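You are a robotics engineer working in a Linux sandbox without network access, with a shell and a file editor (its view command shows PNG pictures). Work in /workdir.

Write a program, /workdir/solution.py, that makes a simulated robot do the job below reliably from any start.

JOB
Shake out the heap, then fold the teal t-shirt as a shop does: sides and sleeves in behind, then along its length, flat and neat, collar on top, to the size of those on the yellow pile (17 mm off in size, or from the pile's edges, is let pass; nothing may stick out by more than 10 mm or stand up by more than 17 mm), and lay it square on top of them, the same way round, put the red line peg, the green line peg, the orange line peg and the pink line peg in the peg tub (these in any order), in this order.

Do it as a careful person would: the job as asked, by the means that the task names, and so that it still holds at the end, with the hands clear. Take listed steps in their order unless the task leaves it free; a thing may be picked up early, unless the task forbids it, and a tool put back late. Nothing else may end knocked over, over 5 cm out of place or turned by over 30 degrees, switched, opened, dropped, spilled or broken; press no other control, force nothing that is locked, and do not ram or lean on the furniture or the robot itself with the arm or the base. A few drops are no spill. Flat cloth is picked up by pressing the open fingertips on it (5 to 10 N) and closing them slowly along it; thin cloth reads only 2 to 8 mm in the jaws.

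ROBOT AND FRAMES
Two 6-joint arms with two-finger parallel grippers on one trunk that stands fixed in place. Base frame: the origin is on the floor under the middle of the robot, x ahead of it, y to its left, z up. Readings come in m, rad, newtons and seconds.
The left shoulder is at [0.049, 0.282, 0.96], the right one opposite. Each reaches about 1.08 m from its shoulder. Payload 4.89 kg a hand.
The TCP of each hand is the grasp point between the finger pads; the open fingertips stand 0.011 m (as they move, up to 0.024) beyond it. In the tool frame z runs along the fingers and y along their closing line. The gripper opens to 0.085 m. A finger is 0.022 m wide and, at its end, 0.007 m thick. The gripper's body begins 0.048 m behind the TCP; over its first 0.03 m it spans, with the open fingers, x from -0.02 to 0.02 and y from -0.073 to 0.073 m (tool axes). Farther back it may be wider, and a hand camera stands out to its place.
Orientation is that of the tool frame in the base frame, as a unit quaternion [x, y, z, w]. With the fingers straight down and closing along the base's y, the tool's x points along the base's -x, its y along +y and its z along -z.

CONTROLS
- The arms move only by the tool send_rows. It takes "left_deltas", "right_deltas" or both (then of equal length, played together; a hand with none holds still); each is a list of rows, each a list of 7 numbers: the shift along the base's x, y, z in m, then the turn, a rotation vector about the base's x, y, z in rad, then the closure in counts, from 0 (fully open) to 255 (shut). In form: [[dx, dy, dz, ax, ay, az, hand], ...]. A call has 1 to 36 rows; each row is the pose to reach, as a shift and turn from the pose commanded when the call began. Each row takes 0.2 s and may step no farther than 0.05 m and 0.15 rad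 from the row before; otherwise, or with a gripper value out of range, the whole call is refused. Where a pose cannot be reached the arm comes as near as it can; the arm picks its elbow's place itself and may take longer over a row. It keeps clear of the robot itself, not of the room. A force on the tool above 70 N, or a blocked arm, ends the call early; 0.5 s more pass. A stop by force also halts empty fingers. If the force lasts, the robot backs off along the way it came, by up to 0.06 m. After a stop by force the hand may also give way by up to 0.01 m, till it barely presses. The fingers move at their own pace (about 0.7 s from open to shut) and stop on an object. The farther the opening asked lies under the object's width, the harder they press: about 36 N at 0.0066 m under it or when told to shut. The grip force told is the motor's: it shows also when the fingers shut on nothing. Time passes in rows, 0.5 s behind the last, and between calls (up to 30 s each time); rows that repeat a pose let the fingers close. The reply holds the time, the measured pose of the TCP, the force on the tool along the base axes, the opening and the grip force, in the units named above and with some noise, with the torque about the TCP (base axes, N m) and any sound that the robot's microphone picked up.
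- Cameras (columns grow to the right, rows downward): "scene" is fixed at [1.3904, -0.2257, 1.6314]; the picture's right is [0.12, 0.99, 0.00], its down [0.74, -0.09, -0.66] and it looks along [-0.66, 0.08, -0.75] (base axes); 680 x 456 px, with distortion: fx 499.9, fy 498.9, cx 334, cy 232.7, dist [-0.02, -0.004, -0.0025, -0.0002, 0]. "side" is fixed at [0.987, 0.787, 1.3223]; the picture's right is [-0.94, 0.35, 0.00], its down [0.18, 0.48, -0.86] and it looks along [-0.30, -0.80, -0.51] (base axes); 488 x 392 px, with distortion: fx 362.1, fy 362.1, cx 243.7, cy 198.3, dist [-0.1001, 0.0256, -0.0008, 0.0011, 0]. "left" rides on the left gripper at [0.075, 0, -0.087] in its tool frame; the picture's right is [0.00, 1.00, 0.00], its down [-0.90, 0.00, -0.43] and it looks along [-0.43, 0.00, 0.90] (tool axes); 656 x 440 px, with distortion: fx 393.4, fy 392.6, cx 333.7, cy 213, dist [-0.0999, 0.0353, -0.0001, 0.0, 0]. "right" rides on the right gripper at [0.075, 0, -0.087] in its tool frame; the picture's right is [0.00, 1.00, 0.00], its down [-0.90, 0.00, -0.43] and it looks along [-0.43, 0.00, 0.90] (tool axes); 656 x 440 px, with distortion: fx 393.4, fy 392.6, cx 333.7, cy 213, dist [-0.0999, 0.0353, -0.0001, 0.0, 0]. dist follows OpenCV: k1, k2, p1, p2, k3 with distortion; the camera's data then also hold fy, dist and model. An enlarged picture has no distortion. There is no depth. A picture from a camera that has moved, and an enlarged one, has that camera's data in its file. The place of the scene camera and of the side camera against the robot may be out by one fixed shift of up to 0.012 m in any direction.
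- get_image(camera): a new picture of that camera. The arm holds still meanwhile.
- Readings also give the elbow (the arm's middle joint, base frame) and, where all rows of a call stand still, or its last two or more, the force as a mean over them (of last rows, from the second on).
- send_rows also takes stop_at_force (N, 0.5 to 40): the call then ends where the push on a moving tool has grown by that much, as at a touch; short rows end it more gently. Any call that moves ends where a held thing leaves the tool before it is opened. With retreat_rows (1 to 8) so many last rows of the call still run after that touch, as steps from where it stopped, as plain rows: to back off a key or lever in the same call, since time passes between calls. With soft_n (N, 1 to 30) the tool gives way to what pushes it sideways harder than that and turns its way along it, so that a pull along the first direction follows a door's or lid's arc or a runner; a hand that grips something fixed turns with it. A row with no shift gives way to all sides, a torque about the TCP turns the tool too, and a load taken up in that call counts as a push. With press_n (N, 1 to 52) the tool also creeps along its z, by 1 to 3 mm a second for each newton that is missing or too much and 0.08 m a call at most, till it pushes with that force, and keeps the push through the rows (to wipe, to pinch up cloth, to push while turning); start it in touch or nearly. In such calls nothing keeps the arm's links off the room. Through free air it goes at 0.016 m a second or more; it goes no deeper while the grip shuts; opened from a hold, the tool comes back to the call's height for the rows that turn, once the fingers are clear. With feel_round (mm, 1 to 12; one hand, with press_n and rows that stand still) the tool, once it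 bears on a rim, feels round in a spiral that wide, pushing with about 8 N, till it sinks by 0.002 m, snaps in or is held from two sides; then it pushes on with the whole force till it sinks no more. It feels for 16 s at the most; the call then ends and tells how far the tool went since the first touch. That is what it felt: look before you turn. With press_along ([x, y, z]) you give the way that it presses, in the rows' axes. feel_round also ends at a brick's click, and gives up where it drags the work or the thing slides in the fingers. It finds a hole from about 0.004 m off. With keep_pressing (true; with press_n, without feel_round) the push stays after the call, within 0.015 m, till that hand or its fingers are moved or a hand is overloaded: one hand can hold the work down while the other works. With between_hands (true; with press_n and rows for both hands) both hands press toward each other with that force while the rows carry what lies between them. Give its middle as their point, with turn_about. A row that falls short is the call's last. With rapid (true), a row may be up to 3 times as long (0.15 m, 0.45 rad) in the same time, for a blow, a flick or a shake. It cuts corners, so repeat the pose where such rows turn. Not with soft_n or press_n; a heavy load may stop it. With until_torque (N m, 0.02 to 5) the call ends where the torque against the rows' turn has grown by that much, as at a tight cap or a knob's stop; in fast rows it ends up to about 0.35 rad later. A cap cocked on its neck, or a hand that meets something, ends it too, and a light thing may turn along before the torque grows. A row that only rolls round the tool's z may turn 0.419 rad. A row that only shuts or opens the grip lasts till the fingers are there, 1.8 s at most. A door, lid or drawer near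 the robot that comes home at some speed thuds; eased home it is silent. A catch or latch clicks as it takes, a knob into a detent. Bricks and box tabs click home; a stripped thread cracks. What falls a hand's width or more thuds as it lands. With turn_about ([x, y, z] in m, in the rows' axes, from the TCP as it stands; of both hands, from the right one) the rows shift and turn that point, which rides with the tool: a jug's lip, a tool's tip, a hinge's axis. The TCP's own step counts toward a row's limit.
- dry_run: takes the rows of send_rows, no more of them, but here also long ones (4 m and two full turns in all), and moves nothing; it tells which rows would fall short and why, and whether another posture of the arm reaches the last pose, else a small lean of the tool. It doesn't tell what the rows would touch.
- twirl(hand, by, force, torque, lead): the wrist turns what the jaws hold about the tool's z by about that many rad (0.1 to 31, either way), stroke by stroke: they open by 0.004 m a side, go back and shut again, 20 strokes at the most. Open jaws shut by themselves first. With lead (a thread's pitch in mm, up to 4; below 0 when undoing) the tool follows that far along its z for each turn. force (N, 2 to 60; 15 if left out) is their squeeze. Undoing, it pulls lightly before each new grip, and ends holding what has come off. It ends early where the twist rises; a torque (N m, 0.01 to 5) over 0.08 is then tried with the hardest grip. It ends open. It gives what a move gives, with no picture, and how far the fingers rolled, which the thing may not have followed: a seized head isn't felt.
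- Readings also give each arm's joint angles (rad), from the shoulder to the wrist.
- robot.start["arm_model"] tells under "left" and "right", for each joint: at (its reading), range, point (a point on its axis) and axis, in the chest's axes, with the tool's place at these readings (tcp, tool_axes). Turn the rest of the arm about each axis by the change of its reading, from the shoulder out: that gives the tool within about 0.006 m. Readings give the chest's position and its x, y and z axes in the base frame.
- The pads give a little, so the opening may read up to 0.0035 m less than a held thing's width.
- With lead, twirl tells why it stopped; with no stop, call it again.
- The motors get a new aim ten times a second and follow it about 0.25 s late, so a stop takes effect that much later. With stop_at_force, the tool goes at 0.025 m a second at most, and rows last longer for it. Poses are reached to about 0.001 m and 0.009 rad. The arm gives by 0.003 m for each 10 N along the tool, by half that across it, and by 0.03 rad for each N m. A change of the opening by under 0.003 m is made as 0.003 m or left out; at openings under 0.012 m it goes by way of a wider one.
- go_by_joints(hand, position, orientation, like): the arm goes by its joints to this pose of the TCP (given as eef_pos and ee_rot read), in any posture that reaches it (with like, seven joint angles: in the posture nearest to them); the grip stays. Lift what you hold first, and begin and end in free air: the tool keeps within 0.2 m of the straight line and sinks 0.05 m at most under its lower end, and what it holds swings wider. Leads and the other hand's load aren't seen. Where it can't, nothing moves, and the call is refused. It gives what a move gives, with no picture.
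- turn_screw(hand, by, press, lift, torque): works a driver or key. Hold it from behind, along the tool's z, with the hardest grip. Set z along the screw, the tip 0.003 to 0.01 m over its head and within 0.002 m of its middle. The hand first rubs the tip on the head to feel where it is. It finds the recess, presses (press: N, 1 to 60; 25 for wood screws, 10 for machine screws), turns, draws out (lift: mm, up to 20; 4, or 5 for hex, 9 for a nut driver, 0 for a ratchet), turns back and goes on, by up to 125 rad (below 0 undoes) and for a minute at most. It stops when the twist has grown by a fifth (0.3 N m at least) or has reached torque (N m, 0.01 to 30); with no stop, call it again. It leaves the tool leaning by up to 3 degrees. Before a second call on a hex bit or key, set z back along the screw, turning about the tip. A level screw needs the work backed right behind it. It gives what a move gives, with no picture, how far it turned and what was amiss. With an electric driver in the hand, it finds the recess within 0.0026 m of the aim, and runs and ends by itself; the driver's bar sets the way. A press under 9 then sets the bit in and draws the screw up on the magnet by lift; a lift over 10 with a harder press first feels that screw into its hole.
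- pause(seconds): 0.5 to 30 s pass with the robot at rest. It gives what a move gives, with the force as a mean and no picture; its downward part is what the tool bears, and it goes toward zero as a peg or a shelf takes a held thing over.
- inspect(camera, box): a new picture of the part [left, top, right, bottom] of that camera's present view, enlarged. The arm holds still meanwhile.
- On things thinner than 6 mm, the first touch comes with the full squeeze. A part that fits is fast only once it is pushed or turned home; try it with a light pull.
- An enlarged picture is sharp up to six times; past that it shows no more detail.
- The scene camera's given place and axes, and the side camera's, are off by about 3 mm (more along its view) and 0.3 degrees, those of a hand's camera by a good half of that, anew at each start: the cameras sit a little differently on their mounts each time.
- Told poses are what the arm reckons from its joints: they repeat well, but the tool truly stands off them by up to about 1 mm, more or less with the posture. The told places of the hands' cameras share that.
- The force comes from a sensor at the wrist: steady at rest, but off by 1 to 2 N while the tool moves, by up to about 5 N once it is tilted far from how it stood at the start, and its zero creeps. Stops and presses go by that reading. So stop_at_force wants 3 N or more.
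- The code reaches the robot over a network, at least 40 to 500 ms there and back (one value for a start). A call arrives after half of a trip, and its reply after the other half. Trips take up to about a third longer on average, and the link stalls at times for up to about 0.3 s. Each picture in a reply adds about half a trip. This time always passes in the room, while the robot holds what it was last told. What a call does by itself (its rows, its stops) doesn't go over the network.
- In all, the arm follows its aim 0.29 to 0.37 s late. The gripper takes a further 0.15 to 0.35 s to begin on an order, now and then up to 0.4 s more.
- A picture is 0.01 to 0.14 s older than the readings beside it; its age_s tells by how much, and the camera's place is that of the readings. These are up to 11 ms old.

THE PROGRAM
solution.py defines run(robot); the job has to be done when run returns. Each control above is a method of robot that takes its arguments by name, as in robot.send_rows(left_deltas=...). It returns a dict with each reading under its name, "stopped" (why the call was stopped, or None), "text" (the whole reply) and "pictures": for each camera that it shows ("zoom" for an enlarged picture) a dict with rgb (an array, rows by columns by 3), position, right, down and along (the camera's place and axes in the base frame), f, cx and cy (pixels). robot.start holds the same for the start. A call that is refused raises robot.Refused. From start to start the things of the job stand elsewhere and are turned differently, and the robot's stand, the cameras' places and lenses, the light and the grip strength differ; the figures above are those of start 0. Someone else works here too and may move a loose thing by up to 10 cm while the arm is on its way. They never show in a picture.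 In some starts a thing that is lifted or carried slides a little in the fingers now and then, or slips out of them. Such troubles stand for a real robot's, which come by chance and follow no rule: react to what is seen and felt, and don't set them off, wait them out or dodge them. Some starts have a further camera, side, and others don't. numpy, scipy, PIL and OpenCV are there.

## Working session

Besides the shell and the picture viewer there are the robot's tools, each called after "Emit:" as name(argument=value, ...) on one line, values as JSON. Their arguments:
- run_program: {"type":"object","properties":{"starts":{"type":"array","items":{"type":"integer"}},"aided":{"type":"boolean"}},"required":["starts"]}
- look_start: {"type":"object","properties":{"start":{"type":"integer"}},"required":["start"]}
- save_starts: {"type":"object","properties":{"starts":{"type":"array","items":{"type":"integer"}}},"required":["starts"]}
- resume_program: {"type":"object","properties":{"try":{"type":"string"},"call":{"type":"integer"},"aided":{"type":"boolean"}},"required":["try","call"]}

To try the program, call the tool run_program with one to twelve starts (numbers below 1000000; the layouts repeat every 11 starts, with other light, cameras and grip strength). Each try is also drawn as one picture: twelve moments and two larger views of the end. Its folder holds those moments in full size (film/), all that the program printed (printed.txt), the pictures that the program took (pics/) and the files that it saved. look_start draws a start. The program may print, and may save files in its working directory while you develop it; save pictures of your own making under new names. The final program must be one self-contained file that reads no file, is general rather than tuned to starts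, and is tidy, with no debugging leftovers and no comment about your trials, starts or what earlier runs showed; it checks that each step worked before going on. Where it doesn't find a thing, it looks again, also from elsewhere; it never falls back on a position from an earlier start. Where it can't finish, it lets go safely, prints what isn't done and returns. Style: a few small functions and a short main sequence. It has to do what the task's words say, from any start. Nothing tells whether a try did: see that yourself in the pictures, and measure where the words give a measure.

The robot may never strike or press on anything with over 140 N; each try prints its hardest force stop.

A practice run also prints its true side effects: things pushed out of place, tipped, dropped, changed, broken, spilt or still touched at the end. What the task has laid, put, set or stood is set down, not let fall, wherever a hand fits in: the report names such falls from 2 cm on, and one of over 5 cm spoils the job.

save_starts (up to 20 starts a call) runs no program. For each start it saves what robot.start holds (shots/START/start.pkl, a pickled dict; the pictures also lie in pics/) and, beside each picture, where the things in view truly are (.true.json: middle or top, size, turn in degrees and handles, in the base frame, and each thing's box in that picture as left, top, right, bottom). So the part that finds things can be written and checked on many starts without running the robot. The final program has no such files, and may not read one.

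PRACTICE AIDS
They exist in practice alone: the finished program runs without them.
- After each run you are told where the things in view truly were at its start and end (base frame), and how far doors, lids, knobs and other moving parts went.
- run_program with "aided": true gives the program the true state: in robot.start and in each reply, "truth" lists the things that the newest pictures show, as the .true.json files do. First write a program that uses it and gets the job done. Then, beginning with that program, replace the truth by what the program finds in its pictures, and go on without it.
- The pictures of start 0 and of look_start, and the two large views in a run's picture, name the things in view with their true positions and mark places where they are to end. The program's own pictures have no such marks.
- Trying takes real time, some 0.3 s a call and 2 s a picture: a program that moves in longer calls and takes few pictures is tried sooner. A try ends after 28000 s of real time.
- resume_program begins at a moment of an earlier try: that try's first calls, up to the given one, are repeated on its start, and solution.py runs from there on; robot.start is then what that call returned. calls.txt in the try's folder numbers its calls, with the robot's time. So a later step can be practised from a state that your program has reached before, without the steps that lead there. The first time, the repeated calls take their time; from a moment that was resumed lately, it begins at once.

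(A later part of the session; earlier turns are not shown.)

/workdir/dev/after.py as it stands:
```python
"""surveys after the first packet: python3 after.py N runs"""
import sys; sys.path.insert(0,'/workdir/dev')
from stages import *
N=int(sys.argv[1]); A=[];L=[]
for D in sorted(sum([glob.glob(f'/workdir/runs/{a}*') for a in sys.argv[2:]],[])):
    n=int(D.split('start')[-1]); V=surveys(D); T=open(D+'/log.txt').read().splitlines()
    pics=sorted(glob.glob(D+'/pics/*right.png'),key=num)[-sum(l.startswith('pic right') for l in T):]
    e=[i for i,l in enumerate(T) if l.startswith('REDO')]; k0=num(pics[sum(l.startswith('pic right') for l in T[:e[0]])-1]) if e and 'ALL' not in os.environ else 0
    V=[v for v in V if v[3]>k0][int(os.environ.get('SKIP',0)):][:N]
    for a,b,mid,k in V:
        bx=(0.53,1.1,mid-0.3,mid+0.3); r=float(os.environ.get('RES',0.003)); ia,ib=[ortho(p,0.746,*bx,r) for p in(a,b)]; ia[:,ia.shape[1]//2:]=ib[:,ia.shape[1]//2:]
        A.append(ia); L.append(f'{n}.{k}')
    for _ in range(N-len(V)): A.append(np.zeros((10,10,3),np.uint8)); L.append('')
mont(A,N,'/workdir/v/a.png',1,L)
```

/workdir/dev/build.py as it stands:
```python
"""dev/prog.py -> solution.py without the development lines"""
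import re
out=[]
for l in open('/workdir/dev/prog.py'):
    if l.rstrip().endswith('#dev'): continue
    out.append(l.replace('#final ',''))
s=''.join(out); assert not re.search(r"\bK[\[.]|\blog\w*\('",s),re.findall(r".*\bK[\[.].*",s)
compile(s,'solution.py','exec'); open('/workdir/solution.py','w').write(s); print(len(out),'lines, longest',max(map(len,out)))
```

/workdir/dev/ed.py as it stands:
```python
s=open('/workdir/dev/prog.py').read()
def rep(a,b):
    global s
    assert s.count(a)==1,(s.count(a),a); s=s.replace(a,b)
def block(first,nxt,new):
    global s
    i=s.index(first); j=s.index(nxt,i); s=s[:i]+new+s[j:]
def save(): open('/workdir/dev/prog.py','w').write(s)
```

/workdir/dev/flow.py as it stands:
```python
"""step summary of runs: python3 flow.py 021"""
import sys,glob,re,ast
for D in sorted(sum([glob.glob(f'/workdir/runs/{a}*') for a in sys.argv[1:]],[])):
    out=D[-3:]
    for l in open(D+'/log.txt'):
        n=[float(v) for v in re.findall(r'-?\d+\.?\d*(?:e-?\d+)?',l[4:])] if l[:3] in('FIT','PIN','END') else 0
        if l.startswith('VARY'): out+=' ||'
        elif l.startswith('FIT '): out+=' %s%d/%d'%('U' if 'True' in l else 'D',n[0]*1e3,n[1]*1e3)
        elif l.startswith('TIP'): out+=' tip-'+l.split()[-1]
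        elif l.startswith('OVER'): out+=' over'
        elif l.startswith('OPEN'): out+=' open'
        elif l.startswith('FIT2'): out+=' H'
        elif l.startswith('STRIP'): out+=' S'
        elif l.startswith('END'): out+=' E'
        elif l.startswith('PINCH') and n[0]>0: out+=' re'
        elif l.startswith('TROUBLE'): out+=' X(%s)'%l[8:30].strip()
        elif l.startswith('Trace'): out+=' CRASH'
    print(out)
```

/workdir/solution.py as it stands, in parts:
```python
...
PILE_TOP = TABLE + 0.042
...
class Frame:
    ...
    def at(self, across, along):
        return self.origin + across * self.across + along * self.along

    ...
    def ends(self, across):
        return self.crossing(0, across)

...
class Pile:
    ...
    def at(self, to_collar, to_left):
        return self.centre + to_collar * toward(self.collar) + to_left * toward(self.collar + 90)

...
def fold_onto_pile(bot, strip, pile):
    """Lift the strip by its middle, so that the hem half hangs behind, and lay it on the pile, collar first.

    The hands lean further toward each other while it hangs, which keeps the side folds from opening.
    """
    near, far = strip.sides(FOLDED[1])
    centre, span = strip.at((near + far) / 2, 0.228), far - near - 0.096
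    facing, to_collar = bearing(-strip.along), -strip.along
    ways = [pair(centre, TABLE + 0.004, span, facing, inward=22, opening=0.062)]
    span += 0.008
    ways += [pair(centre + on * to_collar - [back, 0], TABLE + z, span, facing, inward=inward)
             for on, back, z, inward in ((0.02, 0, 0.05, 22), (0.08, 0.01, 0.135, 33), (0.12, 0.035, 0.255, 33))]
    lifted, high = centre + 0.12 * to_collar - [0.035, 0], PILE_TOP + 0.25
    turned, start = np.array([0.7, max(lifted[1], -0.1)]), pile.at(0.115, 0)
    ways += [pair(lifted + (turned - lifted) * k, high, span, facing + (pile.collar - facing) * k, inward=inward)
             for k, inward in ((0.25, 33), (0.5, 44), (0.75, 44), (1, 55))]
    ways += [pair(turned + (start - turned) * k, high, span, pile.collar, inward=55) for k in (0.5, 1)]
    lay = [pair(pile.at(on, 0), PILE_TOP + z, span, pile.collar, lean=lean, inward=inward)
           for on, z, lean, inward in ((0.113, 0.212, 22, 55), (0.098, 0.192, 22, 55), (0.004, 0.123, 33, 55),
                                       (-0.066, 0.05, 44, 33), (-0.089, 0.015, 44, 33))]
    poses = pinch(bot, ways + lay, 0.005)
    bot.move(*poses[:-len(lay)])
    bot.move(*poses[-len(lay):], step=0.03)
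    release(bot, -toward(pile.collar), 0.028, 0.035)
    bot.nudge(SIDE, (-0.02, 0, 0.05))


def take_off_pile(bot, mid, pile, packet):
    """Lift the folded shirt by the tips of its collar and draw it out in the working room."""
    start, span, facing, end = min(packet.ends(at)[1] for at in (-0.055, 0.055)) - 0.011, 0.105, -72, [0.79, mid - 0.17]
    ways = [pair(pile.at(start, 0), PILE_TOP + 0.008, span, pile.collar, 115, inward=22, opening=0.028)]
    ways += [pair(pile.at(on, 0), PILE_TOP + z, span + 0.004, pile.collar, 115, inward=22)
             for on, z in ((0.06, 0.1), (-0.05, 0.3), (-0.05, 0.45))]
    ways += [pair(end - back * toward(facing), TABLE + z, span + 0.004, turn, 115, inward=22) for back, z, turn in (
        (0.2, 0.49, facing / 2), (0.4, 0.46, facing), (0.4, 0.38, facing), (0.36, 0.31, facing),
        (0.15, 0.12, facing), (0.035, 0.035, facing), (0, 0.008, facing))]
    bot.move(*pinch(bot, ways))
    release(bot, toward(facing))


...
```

Emit:
run_program(starts=[870,871,872,873,874,875,876,877,878,879], aided=true)

```text
start 870: the program ran to its end; ended at 448 s after 205 calls; force stops 0; side effects: none; picture: runs/031_start870/film.png
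truly, at the start (base frame, m): teal t-shirt middle [1.018, -0.317, 0.772], its own corners (two of the hem, then the upper outer ends) [[1.038, -0.394, 0.741], [1.016, -0.324, 0.741], [1.105, -0.249, 0.741], [0.954, -0.386, 0.741]], the middle of its top edge [1.024, -0.23, 0.745], 20% lying open; red line peg middle [0.79, 0.49, 0.756], turned -10.0 degrees; tub top [0.905, 0.45, 0.752], turned -90.0 degrees; green line peg middle [0.744, 0.275, 0.748], turned 145.0 degrees; orange line peg middle [0.727, 0.538, 0.754], turned 42.0 degrees; pink line peg middle [0.728, 0.41, 0.756], turned -15.0 degrees; folded yellow t-shirt middle [0.746, -0.199, 0.771], turned -87.0 degrees; cream laundry board middle [0.83, 0.45, 0.744], turned -90.0 degrees; folded yellow t-shirt middle [0.752, -0.204, 0.75], turned -89.0 degrees
truly, at the end (base frame, m): teal t-shirt middle [0.771, 0.139, 0.745], its own corners (two of the hem, then the upper outer ends) [[0.782, 0.337, 0.742], [0.579, 0.302, 0.742], [0.577, -0.044, 0.755], [1.033, 0.121, 0.754]], the middle of its top edge [0.837, -0.048, 0.742], 93% lying open; red line peg middle [0.79, 0.49, 0.756], turned -10.0 degrees; tub top [0.905, 0.45, 0.752], turned -90.0 degrees; green line peg middle [0.6, 0.468, 0.748], turned 87.0 degrees; orange line peg middle [0.727, 0.538, 0.754], turned 42.0 degrees; pink line peg middle [0.728, 0.41, 0.756], turned -15.0 degrees

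start 871: the program ran to its end; ended at 623 s after 281 calls; force stops 0; side effects: none; picture: runs/031_start871/film.png
truly, at the start (base frame, m): teal t-shirt middle [1.022, -0.39, 0.772], its own corners (two of the hem, then the upper outer ends) [[1.033, -0.468, 0.741], [1.019, -0.397, 0.741], [1.117, -0.333, 0.741], [0.95, -0.45, 0.741]], the middle of its top edge [1.039, -0.304, 0.745], 20% lying open; red line peg middle [0.822, 0.401, 0.756], turned 86.0 degrees; tub top [0.937, 0.379, 0.752], turned -92.0 degrees; green line peg middle [0.758, 0.207, 0.748], turned 7.0 degrees; orange line peg middle [0.647, 0.364, 0.748], turned 156.0 degrees; pink line peg middle [0.759, 0.345, 0.756], turned -17.0 degrees; folded yellow t-shirt middle [0.72, -0.287, 0.771], turned -102.0 degrees; cream laundry board middle [0.862, 0.381, 0.744], turned -92.0 degrees; folded yellow t-shirt middle [0.724, -0.293, 0.75], turned -105.0 degrees
truly, at the end (base frame, m): teal t-shirt middle [0.801, 0.035, 0.746], its own corners (two of the hem, then the upper outer ends) [[0.804, 0.278, 0.756], [0.724, 0.06, 0.742], [0.959, -0.17, 0.751], [0.572, 0.065, 0.748]], the middle of its top edge [0.746, -0.127, 0.742], 69% lying open; red line peg middle [0.822, 0.401, 0.756], turned 86.0 degrees; tub top [0.937, 0.379, 0.752], turned -92.0 degrees; green line peg middle [0.601, 0.512, 0.748], turned 95.0 degrees; orange line peg middle [0.647, 0.364, 0.748], turned 156.0 degrees; pink line peg middle [0.759, 0.345, 0.756], turned -17.0 degrees
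FAIL SystemError('enough looks')

start 872: the program ran to its end; ended at 566 s after 258 calls; force stops 0; side effects: none; picture: runs/031_start872/film.png
truly, at the start (base frame, m): teal t-shirt middle [0.959, -0.361, 0.772], its own corners (two of the hem, then the upper outer ends) [[0.984, -0.437, 0.741], [0.957, -0.369, 0.741], [1.042, -0.289, 0.741], [0.899, -0.434, 0.741]], the middle of its top edge [0.96, -0.275, 0.745], 20% lying open; red line peg middle [0.793, 0.418, 0.756], turned -10.0 degrees; tub top [0.908, 0.378, 0.752], turned -90.0 degrees; green line peg middle [0.798, 0.191, 0.748], turned 156.0 degrees; orange line peg middle [0.734, 0.474, 0.753], turned 23.0 degrees; pink line peg middle [0.722, 0.289, 0.754], turned -2.0 degrees; folded yellow t-shirt middle [0.726, -0.279, 0.771], turned -103.0 degrees; folded yellow t-shirt middle [0.731, -0.286, 0.75], turned -106.0 degrees; cream laundry board middle [0.833, 0.378, 0.744], turned -90.0 degrees
truly, at the end (base frame, m): teal t-shirt middle [0.776, 0.059, 0.743], its own corners (two of the hem, then the upper outer ends) [[0.872, 0.296, 0.742], [0.57, 0.227, 0.749], [0.576, -0.111, 0.757], [1.041, 0.027, 0.751]], the middle of its top edge [0.834, -0.128, 0.742], 95% lying open; red line peg middle [0.793, 0.418, 0.756], turned -10.0 degrees; tub top [0.908, 0.378, 0.752], turned -90.0 degrees; green line peg middle [0.597, 0.404, 0.748], turned 88.0 degrees; orange line peg middle [0.734, 0.474, 0.753], turned 23.0 degrees; pink line peg middle [0.618, 0.516, 0.748], turned -90.0 degrees

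start 873: the program ran to its end; ended at 634 s after 290 calls; force stops 0; side effects: none; picture: runs/031_start873/film.png
truly, at the start (base frame, m): teal t-shirt middle [0.982, -0.281, 0.772], its own corners (two of the hem, then the upper outer ends) [[1.006, -0.357, 0.741], [0.98, -0.289, 0.741], [1.065, -0.209, 0.741], [0.921, -0.354, 0.741]], the middle of its top edge [0.983, -0.195, 0.745], 20% lying open; red line peg middle [0.779, 0.445, 0.756], turned -127.0 degrees; tub top [0.853, 0.556, 0.75], turned 173.0 degrees; green line peg middle [0.795, 0.302, 0.748], turned 169.0 degrees; orange line peg middle [0.676, 0.499, 0.753], turned 161.0 degrees; pink line peg middle [0.698, 0.407, 0.756], turned 13.0 degrees; folded yellow t-shirt middle [0.7, -0.21, 0.771], turned -86.0 degrees; folded yellow t-shirt middle [0.707, -0.215, 0.75], turned -89.0 degrees; cream laundry board middle [0.83, 0.45, 0.744], turned -90.0 degrees; peg tub middle [0.853, 0.558, 0.768], turned 173.0 degrees
truly, at the end (base frame, m): teal t-shirt middle [0.804, 0.067, 0.746], its own corners (two of the hem, then the upper outer ends) [[0.803, 0.343, 0.75], [0.722, 0.079, 0.742], [0.949, -0.134, 0.755], [0.576, 0.099, 0.742]], the middle of its top edge [0.755, -0.089, 0.742], 65% lying open; red line peg middle [0.78, 0.442, 0.756], turned -126.0 degrees; tub top [0.853, 0.556, 0.75], turned 173.0 degrees; green line peg middle [0.6, 0.574, 0.748], turned 94.0 degrees; orange line peg middle [0.676, 0.497, 0.753], turned 160.0 degrees; pink line peg middle [0.699, 0.404, 0.756], turned 14.0 degrees
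FAIL SystemError('enough looks')

start 874: the program ran to its end; ended at 718 s after 287 calls; force stops 0; side effects: none; picture: runs/031_start874/film.png
truly, at the start (base frame, m): teal t-shirt middle [0.988, -0.285, 0.772], its own corners (two of the hem, then the upper outer ends) [[0.991, -0.364, 0.741], [0.984, -0.292, 0.741], [1.087, -0.237, 0.741], [0.91, -0.339, 0.741]], the middle of its top edge [1.011, -0.201, 0.745], 21% lying open; red line peg middle [0.743, 0.583, 0.748], turned 4.0 degrees; tub top [0.862, 0.557, 0.75], turned -92.0 degrees; green line peg middle [0.79, 0.41, 0.756], turned 10.0 degrees; orange line peg middle [0.693, 0.575, 0.748], turned -176.0 degrees; pink line peg middle [0.707, 0.431, 0.756], turned -145.0 degrees; folded yellow t-shirt middle [0.699, -0.179, 0.771], turned -96.0 degrees; folded yellow t-shirt middle [0.704, -0.186, 0.75], turned -99.0 degrees; cream laundry board middle [0.83, 0.45, 0.744], turned -90.0 degrees
truly, at the end (base frame, m): teal t-shirt middle [0.77, 0.123, 0.745], its own corners (two of the hem, then the upper outer ends) [[0.731, 0.183, 0.758], [0.744, 0.368, 0.748], [0.528, 0.141, 0.731], [0.946, -0.058, 0.761]], the middle of its top edge [0.703, -0.051, 0.742], 77% lying open; red line peg middle [0.743, 0.583, 0.748], turned 4.0 degrees; tub top [0.862, 0.557, 0.75], turned -92.0 degrees; green line peg middle [0.594, 0.494, 0.748], turned 94.0 degrees; orange line peg middle [0.693, 0.575, 0.748], turned -176.0 degrees; pink line peg middle [0.707, 0.431, 0.756], turned -145.0 degrees
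FAIL SystemError('enough looks')

start 875: the program ran to its end; ended at 610 s after 261 calls; force stops 0; side effects: none; picture: runs/031_start875/film.png
truly, at the start (base frame, m): teal t-shirt middle [0.965, -0.367, 0.772], its own corners (two of the hem, then the upper outer ends) [[0.995, -0.441, 0.741], [0.964, -0.375, 0.741], [1.043, -0.289, 0.741], [0.91, -0.444, 0.741]], the middle of its top edge [0.96, -0.281, 0.745], 20% lying open; red line peg middle [0.857, 0.489, 0.748], turned 74.0 degrees; tub top [0.905, 0.35, 0.752], turned -90.0 degrees; green line peg middle [0.807, 0.325, 0.756], turned 175.0 degrees; orange line peg middle [0.743, 0.479, 0.748], turned 9.0 degrees; pink line peg middle [0.707, 0.3, 0.756], turned 1.0 degrees; cream laundry board middle [0.83, 0.35, 0.744], turned -90.0 degrees
truly, at the end (base frame, m): teal t-shirt middle [0.798, -0.03, 0.747], its own corners (two of the hem, then the upper outer ends) [[0.787, 0.177, 0.744], [0.769, 0.005, 0.743], [0.949, -0.228, 0.747], [0.58, 0.017, 0.751]], the middle of its top edge [0.749, -0.175, 0.742], 65% lying open; red line peg middle [0.857, 0.489, 0.748], turned 74.0 degrees; tub top [0.905, 0.35, 0.752], turned -90.0 degrees; green line peg middle [0.807, 0.325, 0.756], turned 175.0 degrees; orange line peg middle [0.743, 0.479, 0.748], turned 9.0 degrees; pink line peg middle [0.707, 0.3, 0.756], turned 1.0 degrees
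Folding: stopped in row 4 (right hand): the held thing left the tool; the commanded pose is now the measured one
FAIL SystemError('enough looks')

start 876: the program ran to its end; ended at 514 s after 255 calls; force stops 0; side effects: none; picture: runs/031_start876/film.png
truly, at the start (base frame, m): teal t-shirt middle [1.012, -0.407, 0.772], its own corners (two of the hem, then the upper outer ends) [[1.028, -0.485, 0.741], [1.01, -0.415, 0.741], [1.103, -0.344, 0.741], [0.944, -0.473, 0.741]], the middle of its top edge [1.023, -0.321, 0.745], 21% lying open; red line peg middle [0.814, 0.381, 0.756], turned -156.0 degrees; tub top [0.93, 0.379, 0.752], turned -91.0 degrees; green line peg middle [0.763, 0.222, 0.748], turned -127.0 degrees; orange line peg middle [0.643, 0.384, 0.748], turned -91.0 degrees; pink line peg middle [0.753, 0.342, 0.756], turned -16.0 degrees; folded yellow t-shirt middle [0.72, -0.38, 0.771], turned -84.0 degrees; folded yellow t-shirt middle [0.726, -0.384, 0.75], turned -86.0 degrees; cream laundry board middle [0.855, 0.38, 0.744], turned -91.0 degrees
truly, at the end (base frame, m): teal t-shirt middle [0.794, -0.039, 0.747], its own corners (two of the hem, then the upper outer ends) [[0.755, 0.007, 0.742], [0.802, 0.213, 0.742], [0.572, -0.01, 0.752], [0.89, -0.224, 0.743]], the middle of its top edge [0.742, -0.204, 0.742], 64% lying open; red line peg middle [0.814, 0.381, 0.756], turned -156.0 degrees; tub top [0.93, 0.379, 0.752], turned -91.0 degrees; green line peg middle [0.737, 0.447, 0.756], turned -86.0 degrees; orange line peg middle [0.643, 0.384, 0.748], turned -91.0 degrees; pink line peg middle [0.753, 0.342, 0.756], turned -16.0 degrees
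Folding: stopped in row 19 (left hand): the held thing left the tool; the commanded pose is now the measured one
FAIL SystemError('enough looks')

start 877: the program ran to its end; ended at 679 s after 282 calls; force stops 0; side effects: none; picture: runs/031_start877/film.png
truly, at the start (base frame, m): teal t-shirt middle [0.993, -0.476, 0.772], its own corners (two of the hem, then the upper outer ends) [[0.992, -0.556, 0.741], [0.989, -0.483, 0.741], [1.095, -0.434, 0.741], [0.912, -0.526, 0.741]], the middle of its top edge [1.021, -0.394, 0.745], 20% lying open; red line peg middle [0.746, 0.395, 0.753], turned 61.0 degrees; tub top [0.905, 0.3, 0.752], turned -90.0 degrees; green line peg middle [0.765, 0.127, 0.748], turned -71.0 degrees; orange line peg middle [0.652, 0.326, 0.748], turned -8.0 degrees; pink line peg middle [0.717, 0.278, 0.756], turned -116.0 degrees; folded yellow t-shirt middle [0.702, -0.345, 0.771], turned -86.0 degrees; folded yellow t-shirt middle [0.709, -0.35, 0.75], turned -88.0 degrees; cream laundry board middle [0.83, 0.3, 0.744], turned -90.0 degrees
truly, at the end (base frame, m): teal t-shirt middle [0.807, -0.028, 0.747], its own corners (two of the hem, then the upper outer ends) [[0.698, -0.175, 0.744], [0.936, -0.214, 0.751], [0.726, -0.12, 0.748], [0.681, 0.148, 0.745]], the middle of its top edge [0.767, 0.129, 0.742], 54% lying open; red line peg middle [0.746, 0.395, 0.753], turned 61.0 degrees; tub top [0.905, 0.3, 0.752], turned -90.0 degrees; green line peg middle [0.604, 0.434, 0.748], turned -90.0 degrees; orange line peg middle [0.652, 0.326, 0.748], turned -8.0 degrees; pink line peg middle [0.717, 0.278, 0.756], turned -116.0 degrees
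Folding: stopped in row 5 (left hand): the held thing left the tool; the commanded pose is now the measured one
Folding: the fingers caught no cloth
FAIL SystemError('enough looks')

start 878: the program ran to its end; ended at 568 s after 234 calls; force stops 0; side effects: none; picture: runs/031_start878/film.png
truly, at the start (base frame, m): teal t-shirt middle [0.951, -0.343, 0.772], its own corners (two of the hem, then the upper outer ends) [[0.97, -0.42, 0.741], [0.949, -0.35, 0.741], [1.04, -0.277, 0.741], [0.885, -0.41, 0.741]], the middle of its top edge [0.959, -0.256, 0.745], 21% lying open; red line peg middle [0.829, 0.361, 0.756], turned 171.0 degrees; tub top [0.93, 0.37, 0.752], turned -85.0 degrees; green line peg middle [0.773, 0.189, 0.748], turned -137.0 degrees; orange line peg middle [0.794, 0.439, 0.756], turned 175.0 degrees; pink line peg middle [0.717, 0.322, 0.756], turned -51.0 degrees; folded yellow t-shirt middle [0.717, -0.303, 0.771], turned -65.0 degrees; folded yellow t-shirt middle [0.725, -0.306, 0.75], turned -68.0 degrees
truly, at the end (base frame, m): teal t-shirt middle [0.779, 0.029, 0.744], its own corners (two of the hem, then the upper outer ends) [[0.883, 0.257, 0.749], [0.59, 0.224, 0.747], [0.584, -0.125, 0.748], [1.027, -0.012, 0.745]], the middle of its top edge [0.819, -0.164, 0.742], 94% lying open; red line peg middle [0.842, 0.351, 0.756], turned 175.0 degrees; tub top [0.942, 0.367, 0.752], turned -81.0 degrees; green line peg middle [0.603, 0.506, 0.748], turned -91.0 degrees; orange line peg middle [0.8, 0.436, 0.754], turned 180.0 degrees; pink line peg middle [0.725, 0.307, 0.754], turned -66.0 degrees

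start 879: the program ran to its end; ended at 457 s after 206 calls; force stops 0; side effects: none; picture: runs/031_start879/film.png
truly, at the start (base frame, m): teal t-shirt middle [0.968, -0.463, 0.772], its own corners (two of the hem, then the upper outer ends) [[0.984, -0.541, 0.741], [0.966, -0.471, 0.741], [1.059, -0.4, 0.741], [0.9, -0.529, 0.741]], the middle of its top edge [0.979, -0.377, 0.745], 21% lying open; red line peg middle [0.79, 0.29, 0.756], turned -10.0 degrees; tub top [0.905, 0.25, 0.752], turned -90.0 degrees; green line peg middle [0.804, 0.104, 0.748], turned 61.0 degrees; orange line peg middle [0.705, 0.343, 0.753], turned 54.0 degrees; pink line peg middle [0.687, 0.195, 0.756], turned -58.0 degrees; cream laundry board middle [0.83, 0.25, 0.744], turned -90.0 degrees; folded yellow t-shirt middle [0.691, -0.411, 0.771], turned -89.0 degrees; peg tub middle [0.905, 0.25, 0.77], turned -90.0 degrees; folded yellow t-shirt middle [0.697, -0.417, 0.75], turned -91.0 degrees
truly, at the end (base frame, m): teal t-shirt middle [0.773, -0.083, 0.744], its own corners (two of the hem, then the upper outer ends) [[0.849, 0.142, 0.744], [0.581, 0.07, 0.742], [0.575, -0.258, 0.753], [1.033, -0.109, 0.751]], the middle of its top edge [0.833, -0.27, 0.742], 94% lying open; red line peg middle [0.79, 0.29, 0.756], turned -10.0 degrees; tub top [0.905, 0.25, 0.752], turned -90.0 degrees; green line peg middle [0.599, 0.27, 0.748], turned 91.0 degrees; orange line peg middle [0.705, 0.343, 0.753], turned 54.0 degrees; pink line peg middle [0.687, 0.195, 0.756], turned -58.0 degrees
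```

```bash
cd /workdir && python3 dev/flow.py 031 | cut -c1-300; for d in runs/031*; do echo ${d: -3} $(grep -E '^(END|PLEAT)' $d/log.txt | sed -E 's/END \[[^]]*\] right far left near//; s/bare.*//; s/\.//g; s/ +/ /g') '| areas' $(grep '^FIT ' $d/log.txt | awk '{printf "%d ", $NF*1000}') '| eased' $(grep -c EASED $d/log.txt); done; RES=0.0032 python3 dev/after.py 8 031_start871 031_start873 031_start874 031_start875 031_start876 031_start877 031_start872
```

```text
870 || D23/16 tip-f U11/5 U5/2 H S E E re U15/9 tip-s D8/3 U10/10 tip-s U8/2 U5/3
871 || D23/16 tip-f U7/2 U3/1 H S E E re re D20/11 tip-f U16/8 tip-c D17/11 tip-f U13/7 tip-c D14/10 tip-f D17/13 tip-s D8/2 CRASH
872 || D23/16 tip-f U7/2 U4/2 H re S E E re U16/11 tip-s D13/5 U14/11 tip-s U10/3 U7/3 tip-s U7/2 U6/3
873 || D23/16 tip-f U8/2 U6/2 tip-s over U11/2 U3/2 re H S E E U15/9 tip-s D16/10 tip-c over D17/11 tip-f D10/10 tip-s D10/2 CRASH
874 || D23/16 tip-f U8/3 U4/3 H S E E re U21/12 tip-f D14/10 tip-s D16/11 tip-c over D18/9 tip-f D18/13 tip-c over D16/11 tip-f U5/3 CRASH
875 || D23/16 tip-f U6/2 U4/2 H S E E re X(stopped in row 4 (righ) D20/11 tip-f U17/10 tip-c D18/13 tip-f D15/11 tip-c U16/10 tip-f D16/11 tip-s D12/3 CRASH
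876 || D23/16 tip-f U7/2 U5/4 H S E E re re X(stopped in row 19 (lef) D23/16 tip-f D18/9 tip-c D12/3 re re D12/6 tip-s D12/2 U10/6 tip-s U10/2 CRASH
877 || D23/15 tip-f U10/4 U4/2 H S E E re X(stopped in row 5 (left) D21/14 tip-f D11/10 tip-s D16/8 tip-c U10/4 re re X(the fingers caught no) D22/14 tip-f D15/9 tip-c U16/10 CRASH
878 || D24/16 tip-f U7/2 U5/3 H S E E re re U16/10 tip-s D16/9 tip-c D8/4 U6/3 U4/2 tip-s U7/3 U5/3
879 || D24/16 tip-f U8/3 U4/2 H S E E re U18/11 open D10/2 U6/4 U4/3 tip-s U7/2 U4/3
870 [ 0 -5 -1 -3] top 42 PLEAT 3 [-4 4 7 -3] top 28 | areas 30 95 139 103 97 102 97 135 | eased 0
871 [-2 -5 -2 -2] top 44 PLEAT 3 [-2 1 5 -2] top 30 | areas 30 97 136 51 89 76 116 111 96 98 | eased 0
872 [-4 -6 -3 2] top 42 PLEAT 3 [ 3 1 -3 -0] top 32 | areas 29 99 136 102 89 105 98 141 103 141 | eased 0
873 [ 1 -9 -0 1] top 52 PLEAT 3 [ 7 -8 11 4] top 34 | areas 31 93 116 88 134 95 82 65 104 94 | eased 0
874 [ 2 3 0 -5] top 44 PLEAT 0 [ 4 1 8 -6] top 28 | areas 30 98 133 56 86 69 63 76 67 111 | eased 0
875 [ 0 -5 1 -0] top 40 PLEAT 0 [ 1 -3 3 1] top 30 | areas 29 103 136 24 62 67 99 82 91 92 | eased 0
876 [ 3 -10 10 -1] top 42 PLEAT 0 [ 4 -10 11 0] top 30 | areas 30 102 134 27 61 85 92 86 121 93 | eased 0
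877 [-5 2 6 -1] top 40 PLEAT 3 [-3 5 8 -0] top 32 | areas 30 95 137 32 110 96 91 38 83 75 | eased 0
878 [16 0 -6 -6] top 32 PLEAT 0 [14 6 -4 -5] top 24 | areas 28 100 136 98 107 106 129 126 100 138 | eased 0
879 [ -8 -10 -1 -3] top 48 PLEAT 3 [-6 -4 5 -1] top 32 | areas 29 98 137 91 105 132 126 99 136 | eased 0
```

View /workdir/v/a.png

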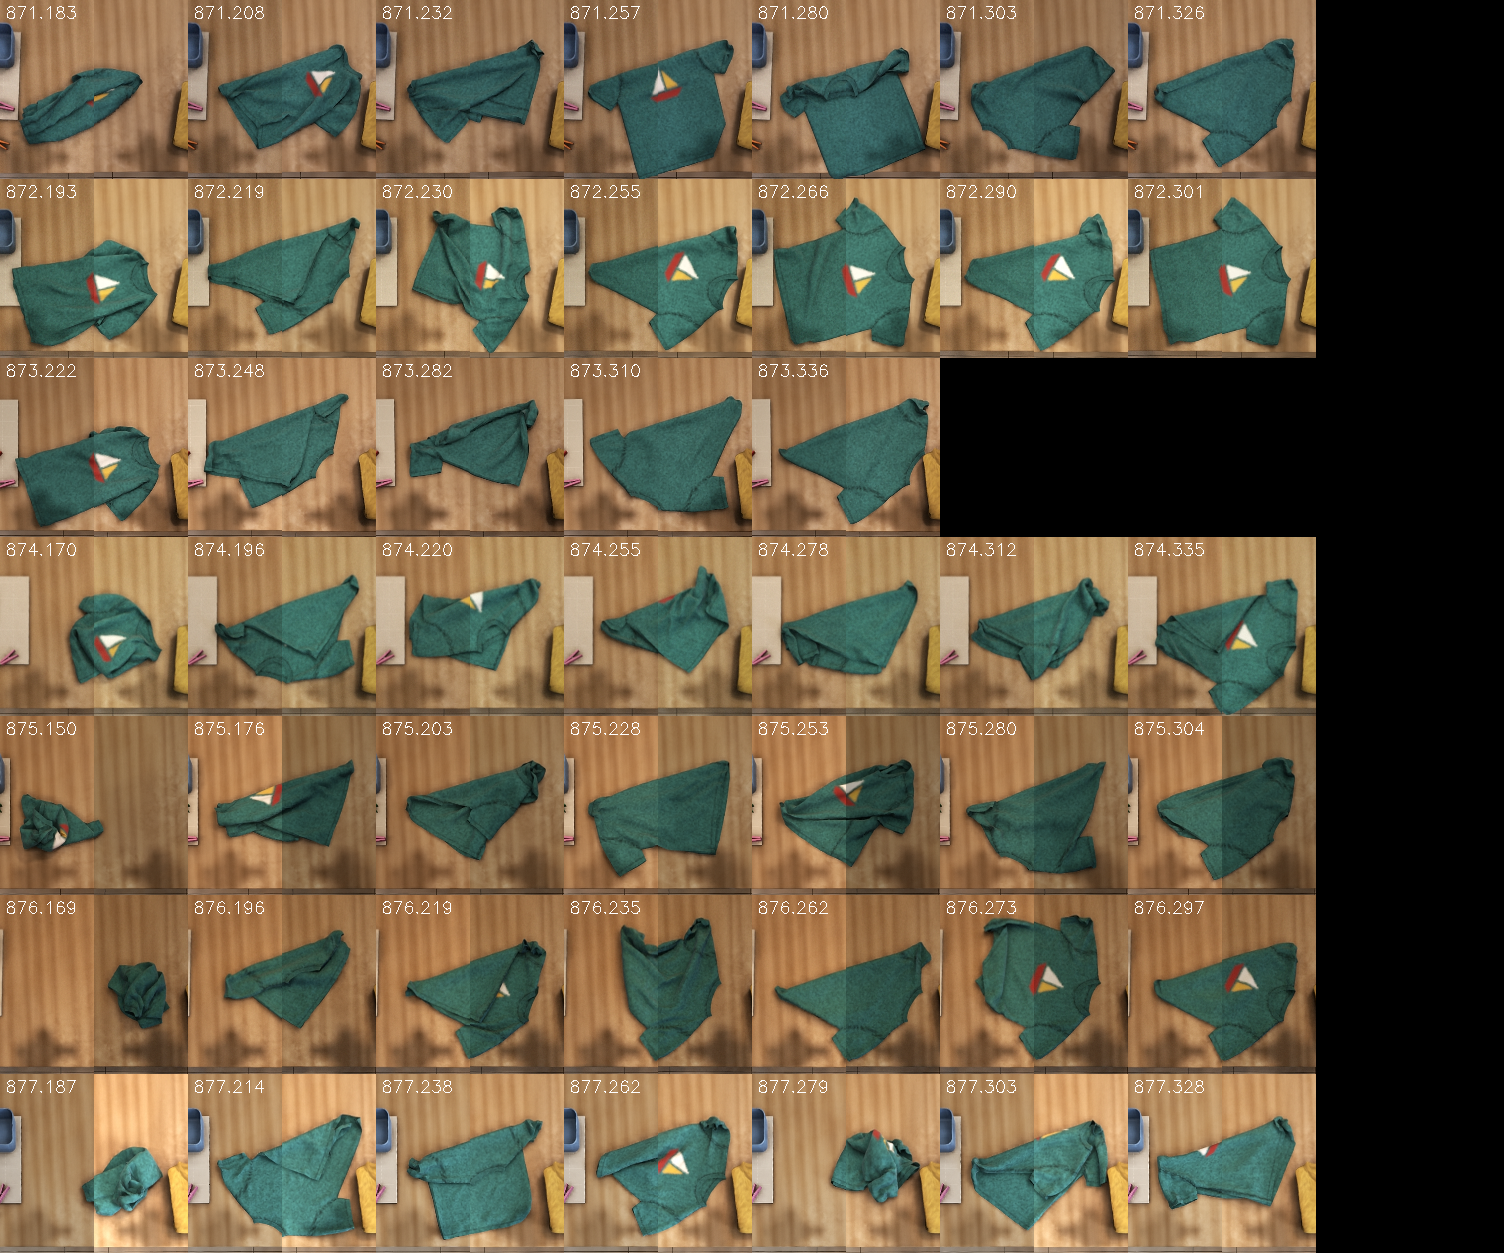

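```bash
cd /workdir && cat > /tmp/t/e3.py <<'EOF'
exec(open('/workdir/dev/ed.py').read())
rep("pile.at(on, 0), PILE_TOP + z, span, pile.collar, lean","pile.at(on, -0.001), PILE_TOP + z, span, pile.collar, lean")
rep('''    start, span, facing, end = min(packet.ends(at)[1] for at in (-0.055, 0.055)) - 0.011, 0.105, -72, [0.79, mid - 0.17]
''','''    start = min(packet.ends(at)[1] for at in (-0.055, 0.055)) - 0.011
    span, facing, end = 0.105, -72, [0.79, mid - 0.17]
''')
save()
EOF
python3 /tmp/t/e3.py && python3 dev/build.py && diff dev/final_028.py solution.py; python3 -m pyflakes solution.py 2>&1 | head; grep -n "log(\|K\.\|K\[\|#dev\|open(" solution.py; grep -h "^\[t" -A0 runs/031_start871/log.txt | sed -n '14,22p' | cut -c1-200; cat runs/031_start871/printed.txt; grep -c go_by runs/031_start871/calls.txt
```

```text
1133 lines, longest 119
187a188,195
> def eased(hand, q):
>     """The pose itself or, if it is well out of reach, the nearest lean that the arm can take there."""
>     if arm(hand, q)[1][0] < 0.012:
>         return q
>     leans = q + np.pad(LEANS / 2, ((0, 0), (4, 1)))
>     return leans[np.argmin(np.hypot(*LEANS.T) + 1e4 * np.maximum(0, arm(hand, leans)[1]))]
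> 
> 
230c238,239
<             rows += between(rows[-1], {**rows[-1], **way}, step)
---
>             for row in between(rows[-1], {**rows[-1], **way}, step):
>                 rows += between(rows[-1], {h: eased(h, q) for h, q in row.items()}, step)
247a257,264
>     def go_home(self, hand):
>         """Bring an arm back to its first posture, by its joints."""
>         position, orientation, joints = [self.robot.start[hand + k] for k in ("_eef_pos", "_ee_rot", "_joint angles")]
>         try:
>             self.reading = self.robot.go_by_joints(hand=hand, position=position, orientation=orientation, like=joints)
>         except self.robot.Refused as refusal:
>             print("Going home:", refusal)
> 
535c552
<     """After trouble: set down what the hands still hold, in the working room, and open them."""
---
>     """After trouble: set down what the hands still hold, in the working room, and bring the arms home."""
542a560
>             bot.nudge(SIDE, 0.1 * UP)
544a563,565
>     for hand in sorted(SIDE, key=lambda h: -SIDE[h] * bot.pose(h)[1]):
>         if not bot.holds(hand) and bot.pose(hand)[2] > 0.86:
>             bot.go_home(hand)
587c608
<     bot.carry(standing_back(hand, xy))
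---
>     bot.move(standing_back(hand, xy))
680a702,712
> def poking_sleeve(strip):
>     """A point on a sleeve that sticks out beside the strip and the bearing inward from it, or None."""
>     places = np.arange(0.11, 0.27, 0.005)
>     edges = np.array([strip.sides(u) for u in places]) * [-1, 1]
>     steps = edges[4:-5] - edges[9:]
>     k, side = np.unravel_index(steps.argmax(), steps.shape)
>     if steps.max() < 0.025:
>         return None
>     return strip.at((2 * side - 1) * (edges[k, side] - 0.013), places[k]), bearing(-strip.along)
> 
> 
691c723,724
<         if whole < 0.007 and face_up and area(outline) > 0.118 and 85 < bearing(shirt.along) < 125:
---
>         least = 0.129 if bot.reading["t"] < 0.7 * SHIRT_TIME else 0.118  # a twisted hem takes from the area
>         if whole < 0.007 and face_up and area(outline) > least and 85 < bearing(shirt.along) < 125:
692a726,727
>         unfolding = strip and face_up and aim is None and not lays
>         sleeve = (unfolding and poking_sleeve(strip)) or find_sleeve(outline)
696c731
<         elif strip and face_up and aim is None and not lays:
---
>         elif unfolding and not sleeve:
700d734
<             sleeve = find_sleeve(outline)
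823c857
<     lay = [pair(pile.at(on, -0.002), PILE_TOP + z, span, pile.collar, lean=lean, inward=inward)
---
>     lay = [pair(pile.at(on, -0.001), PILE_TOP + z, span, pile.collar, lean=lean, inward=inward)
835c869,870
<     start, span, facing, end = min(packet.ends(at)[1] for at in (-0.055, 0.055)) - 0.011, 0.105, -72, [0.79, mid - 0.17]
---
>     start = min(packet.ends(at)[1] for at in (-0.055, 0.055)) - 0.011
>     span, facing, end = 0.105, -72, [0.79, mid - 0.17]
876a912,920
>     def pleat(self):
>         """Places below the collar, in line with its highest point there; none if it has no room to widen."""
>         across, along = ((self.cells - self.frame.origin) @ np.array([self.frame.across, self.frame.along]).T).T
>         chest = (abs(across) < 0.025) & (along > 0) & (along < 0.08)
>         if self.out[:, 0].sum() > 0.001 or not chest.any():
>             return []
>         ridge = np.median(across[chest & (self.heights >= np.percentile(self.heights[chest], 85))])
>         return [self.frame.at(ridge, on) for on in (0.005, 0.04, 0.075)]
> 
893a938,950
> def press_on(bot, xy, yaw, opening, force):
>     """Come down on the folded shirt with the right fingertips."""
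>     bot.carry(*[{"right": spot(xy, PILE_TOP + z, yaw, opening=opening)} for z in (0.075, 0.03)], either_way=True)
>     bot.feel_down("right", PILE_TOP + 0.003, force)
> 
> 
> def smooth(bot, pile, xy):
>     """Press on both sides of a pleat and part the fingers."""
>     press_on(bot, xy, pile.collar, 0.034, 5)
>     bot.slide_fingers(["right"], 0.066, 7)
>     bot.nudge(["right"], 0.06 * UP)
> 
> 
895,898c952
<     """Press one place of the folded shirt down."""
<     bot.carry(*[{"right": spot(xy, PILE_TOP + z, pile.collar, opening=0.022)} for z in (0.075, 0.028)],
<               either_way=True)
<     bot.feel_down("right", PILE_TOP + 0.003, 12)
---
>     press_on(bot, xy, pile.collar, 0.022, 12)
903,906c957,958
<     """Press on one edge of the folded shirt, with the open fingers held along it, and draw it in or out."""
<     bot.carry(*[{"right": spot(xy, PILE_TOP + z, bearing(outward), opening=0.05)} for z in (0.075, 0.03)],
<               either_way=True)
<     bot.feel_down("right", PILE_TOP + 0.002, 5)
---
>     """Press on one edge, with the open fingers held along it, and draw it in or out."""
>     press_on(bot, xy, bearing(outward), 0.05, 5)
913c965
<     """Pat the shirt on the pile down and draw its edges to the pile's. Gives how it then lies."""
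---
>     """Smooth the shirt on the pile, pat it down and draw its edges to the pile's. Gives how it then lies."""
914a967,968
>     for xy in packet.pleat():
>         smooth(bot, pile, xy)
916c970
<     for slack in (0.002, 0.002, 0.003, 0.004, 0.005, 0.005, 0.005):
---
>     for slack in (0.002, 0.002, 0.003, 0.004, *[0.005] * 5):
python3.13: No module named pyflakes
297:# A tint is log(red / green) + 1j * log(blue / green); all but WOOD are taken against the table's own.
319:    red, green, blue = np.log(cv2.GaussianBlur(laid_out(picture, z), (0, 0), 0.7) + 8).transpose(2, 0, 1)
338:    shade = np.log(laid_out(picture, z).sum(2) + 20)
--
[t=24.2 dt=3.4 real=3.3] L [0.6   0.51  0.805] [-0.  0. -0.] w=0.0184 F=[-0.1, 0.4, -0.4] R [ 0.63  -0.33   1.196] [-0.  0.  0.] w=0.0853 F=[-0.2, -0.2, -0.3] stop=None
[t=27.8 dt=3.6 real=3.8] L [0.6   0.51  0.743] [-0.  0. -0.] w=0.0184 F=[0.3, -0.4, 1.4] R [ 0.63  -0.33   1.196] [-0.  0.  0.] w=0.0853 F=[-0.4, -0.8, -1.1] stop=stopped in row 7 (left hand): the for
[t=29.5 dt=1.7 real=1.3] L [0.601 0.51  0.744] [-0. -0. -0.] w=0.0288 F=[-0.1, -0.1, 0.4] R [ 0.63  -0.33   1.196] [0. 0. 0.] w=0.0853 F=[-0.5, -0.9, -1.2] stop=None
[t=30.9 dt=1.4 real=1.3] L [0.6   0.509 0.834] [-0.  0. -0.] w=0.0288 F=[0.0, 0.3, 0.3] R [ 0.63  -0.33   1.196] [-0.  0.  0.] w=0.0853 F=[-0.3, -0.5, -0.5] stop=None
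--
[t=34.1 dt=3.2 real=2.1] L [0.63  0.33  1.196] [-0.  0.  0.] w=0.0853 F=[-0.1, 0.5, 0.0] R [ 0.63  -0.33   1.196] [-0.  0.  0.] w=0.0853 F=[0.0, -0.5, -0.6] stop=None
--
[t=35.8 dt=1.7 real=3.1] L [0.63  0.33  1.183] [-0.  0.  0.] w=0.0853 F=[0.1, -0.3, 0.5] R [ 0.63  -0.33   1.184] [-0.  0. -0.] w=0.0853 F=[-0.5, -0.8, -0.3] stop=None
FAIL SystemError('enough looks')
2
```

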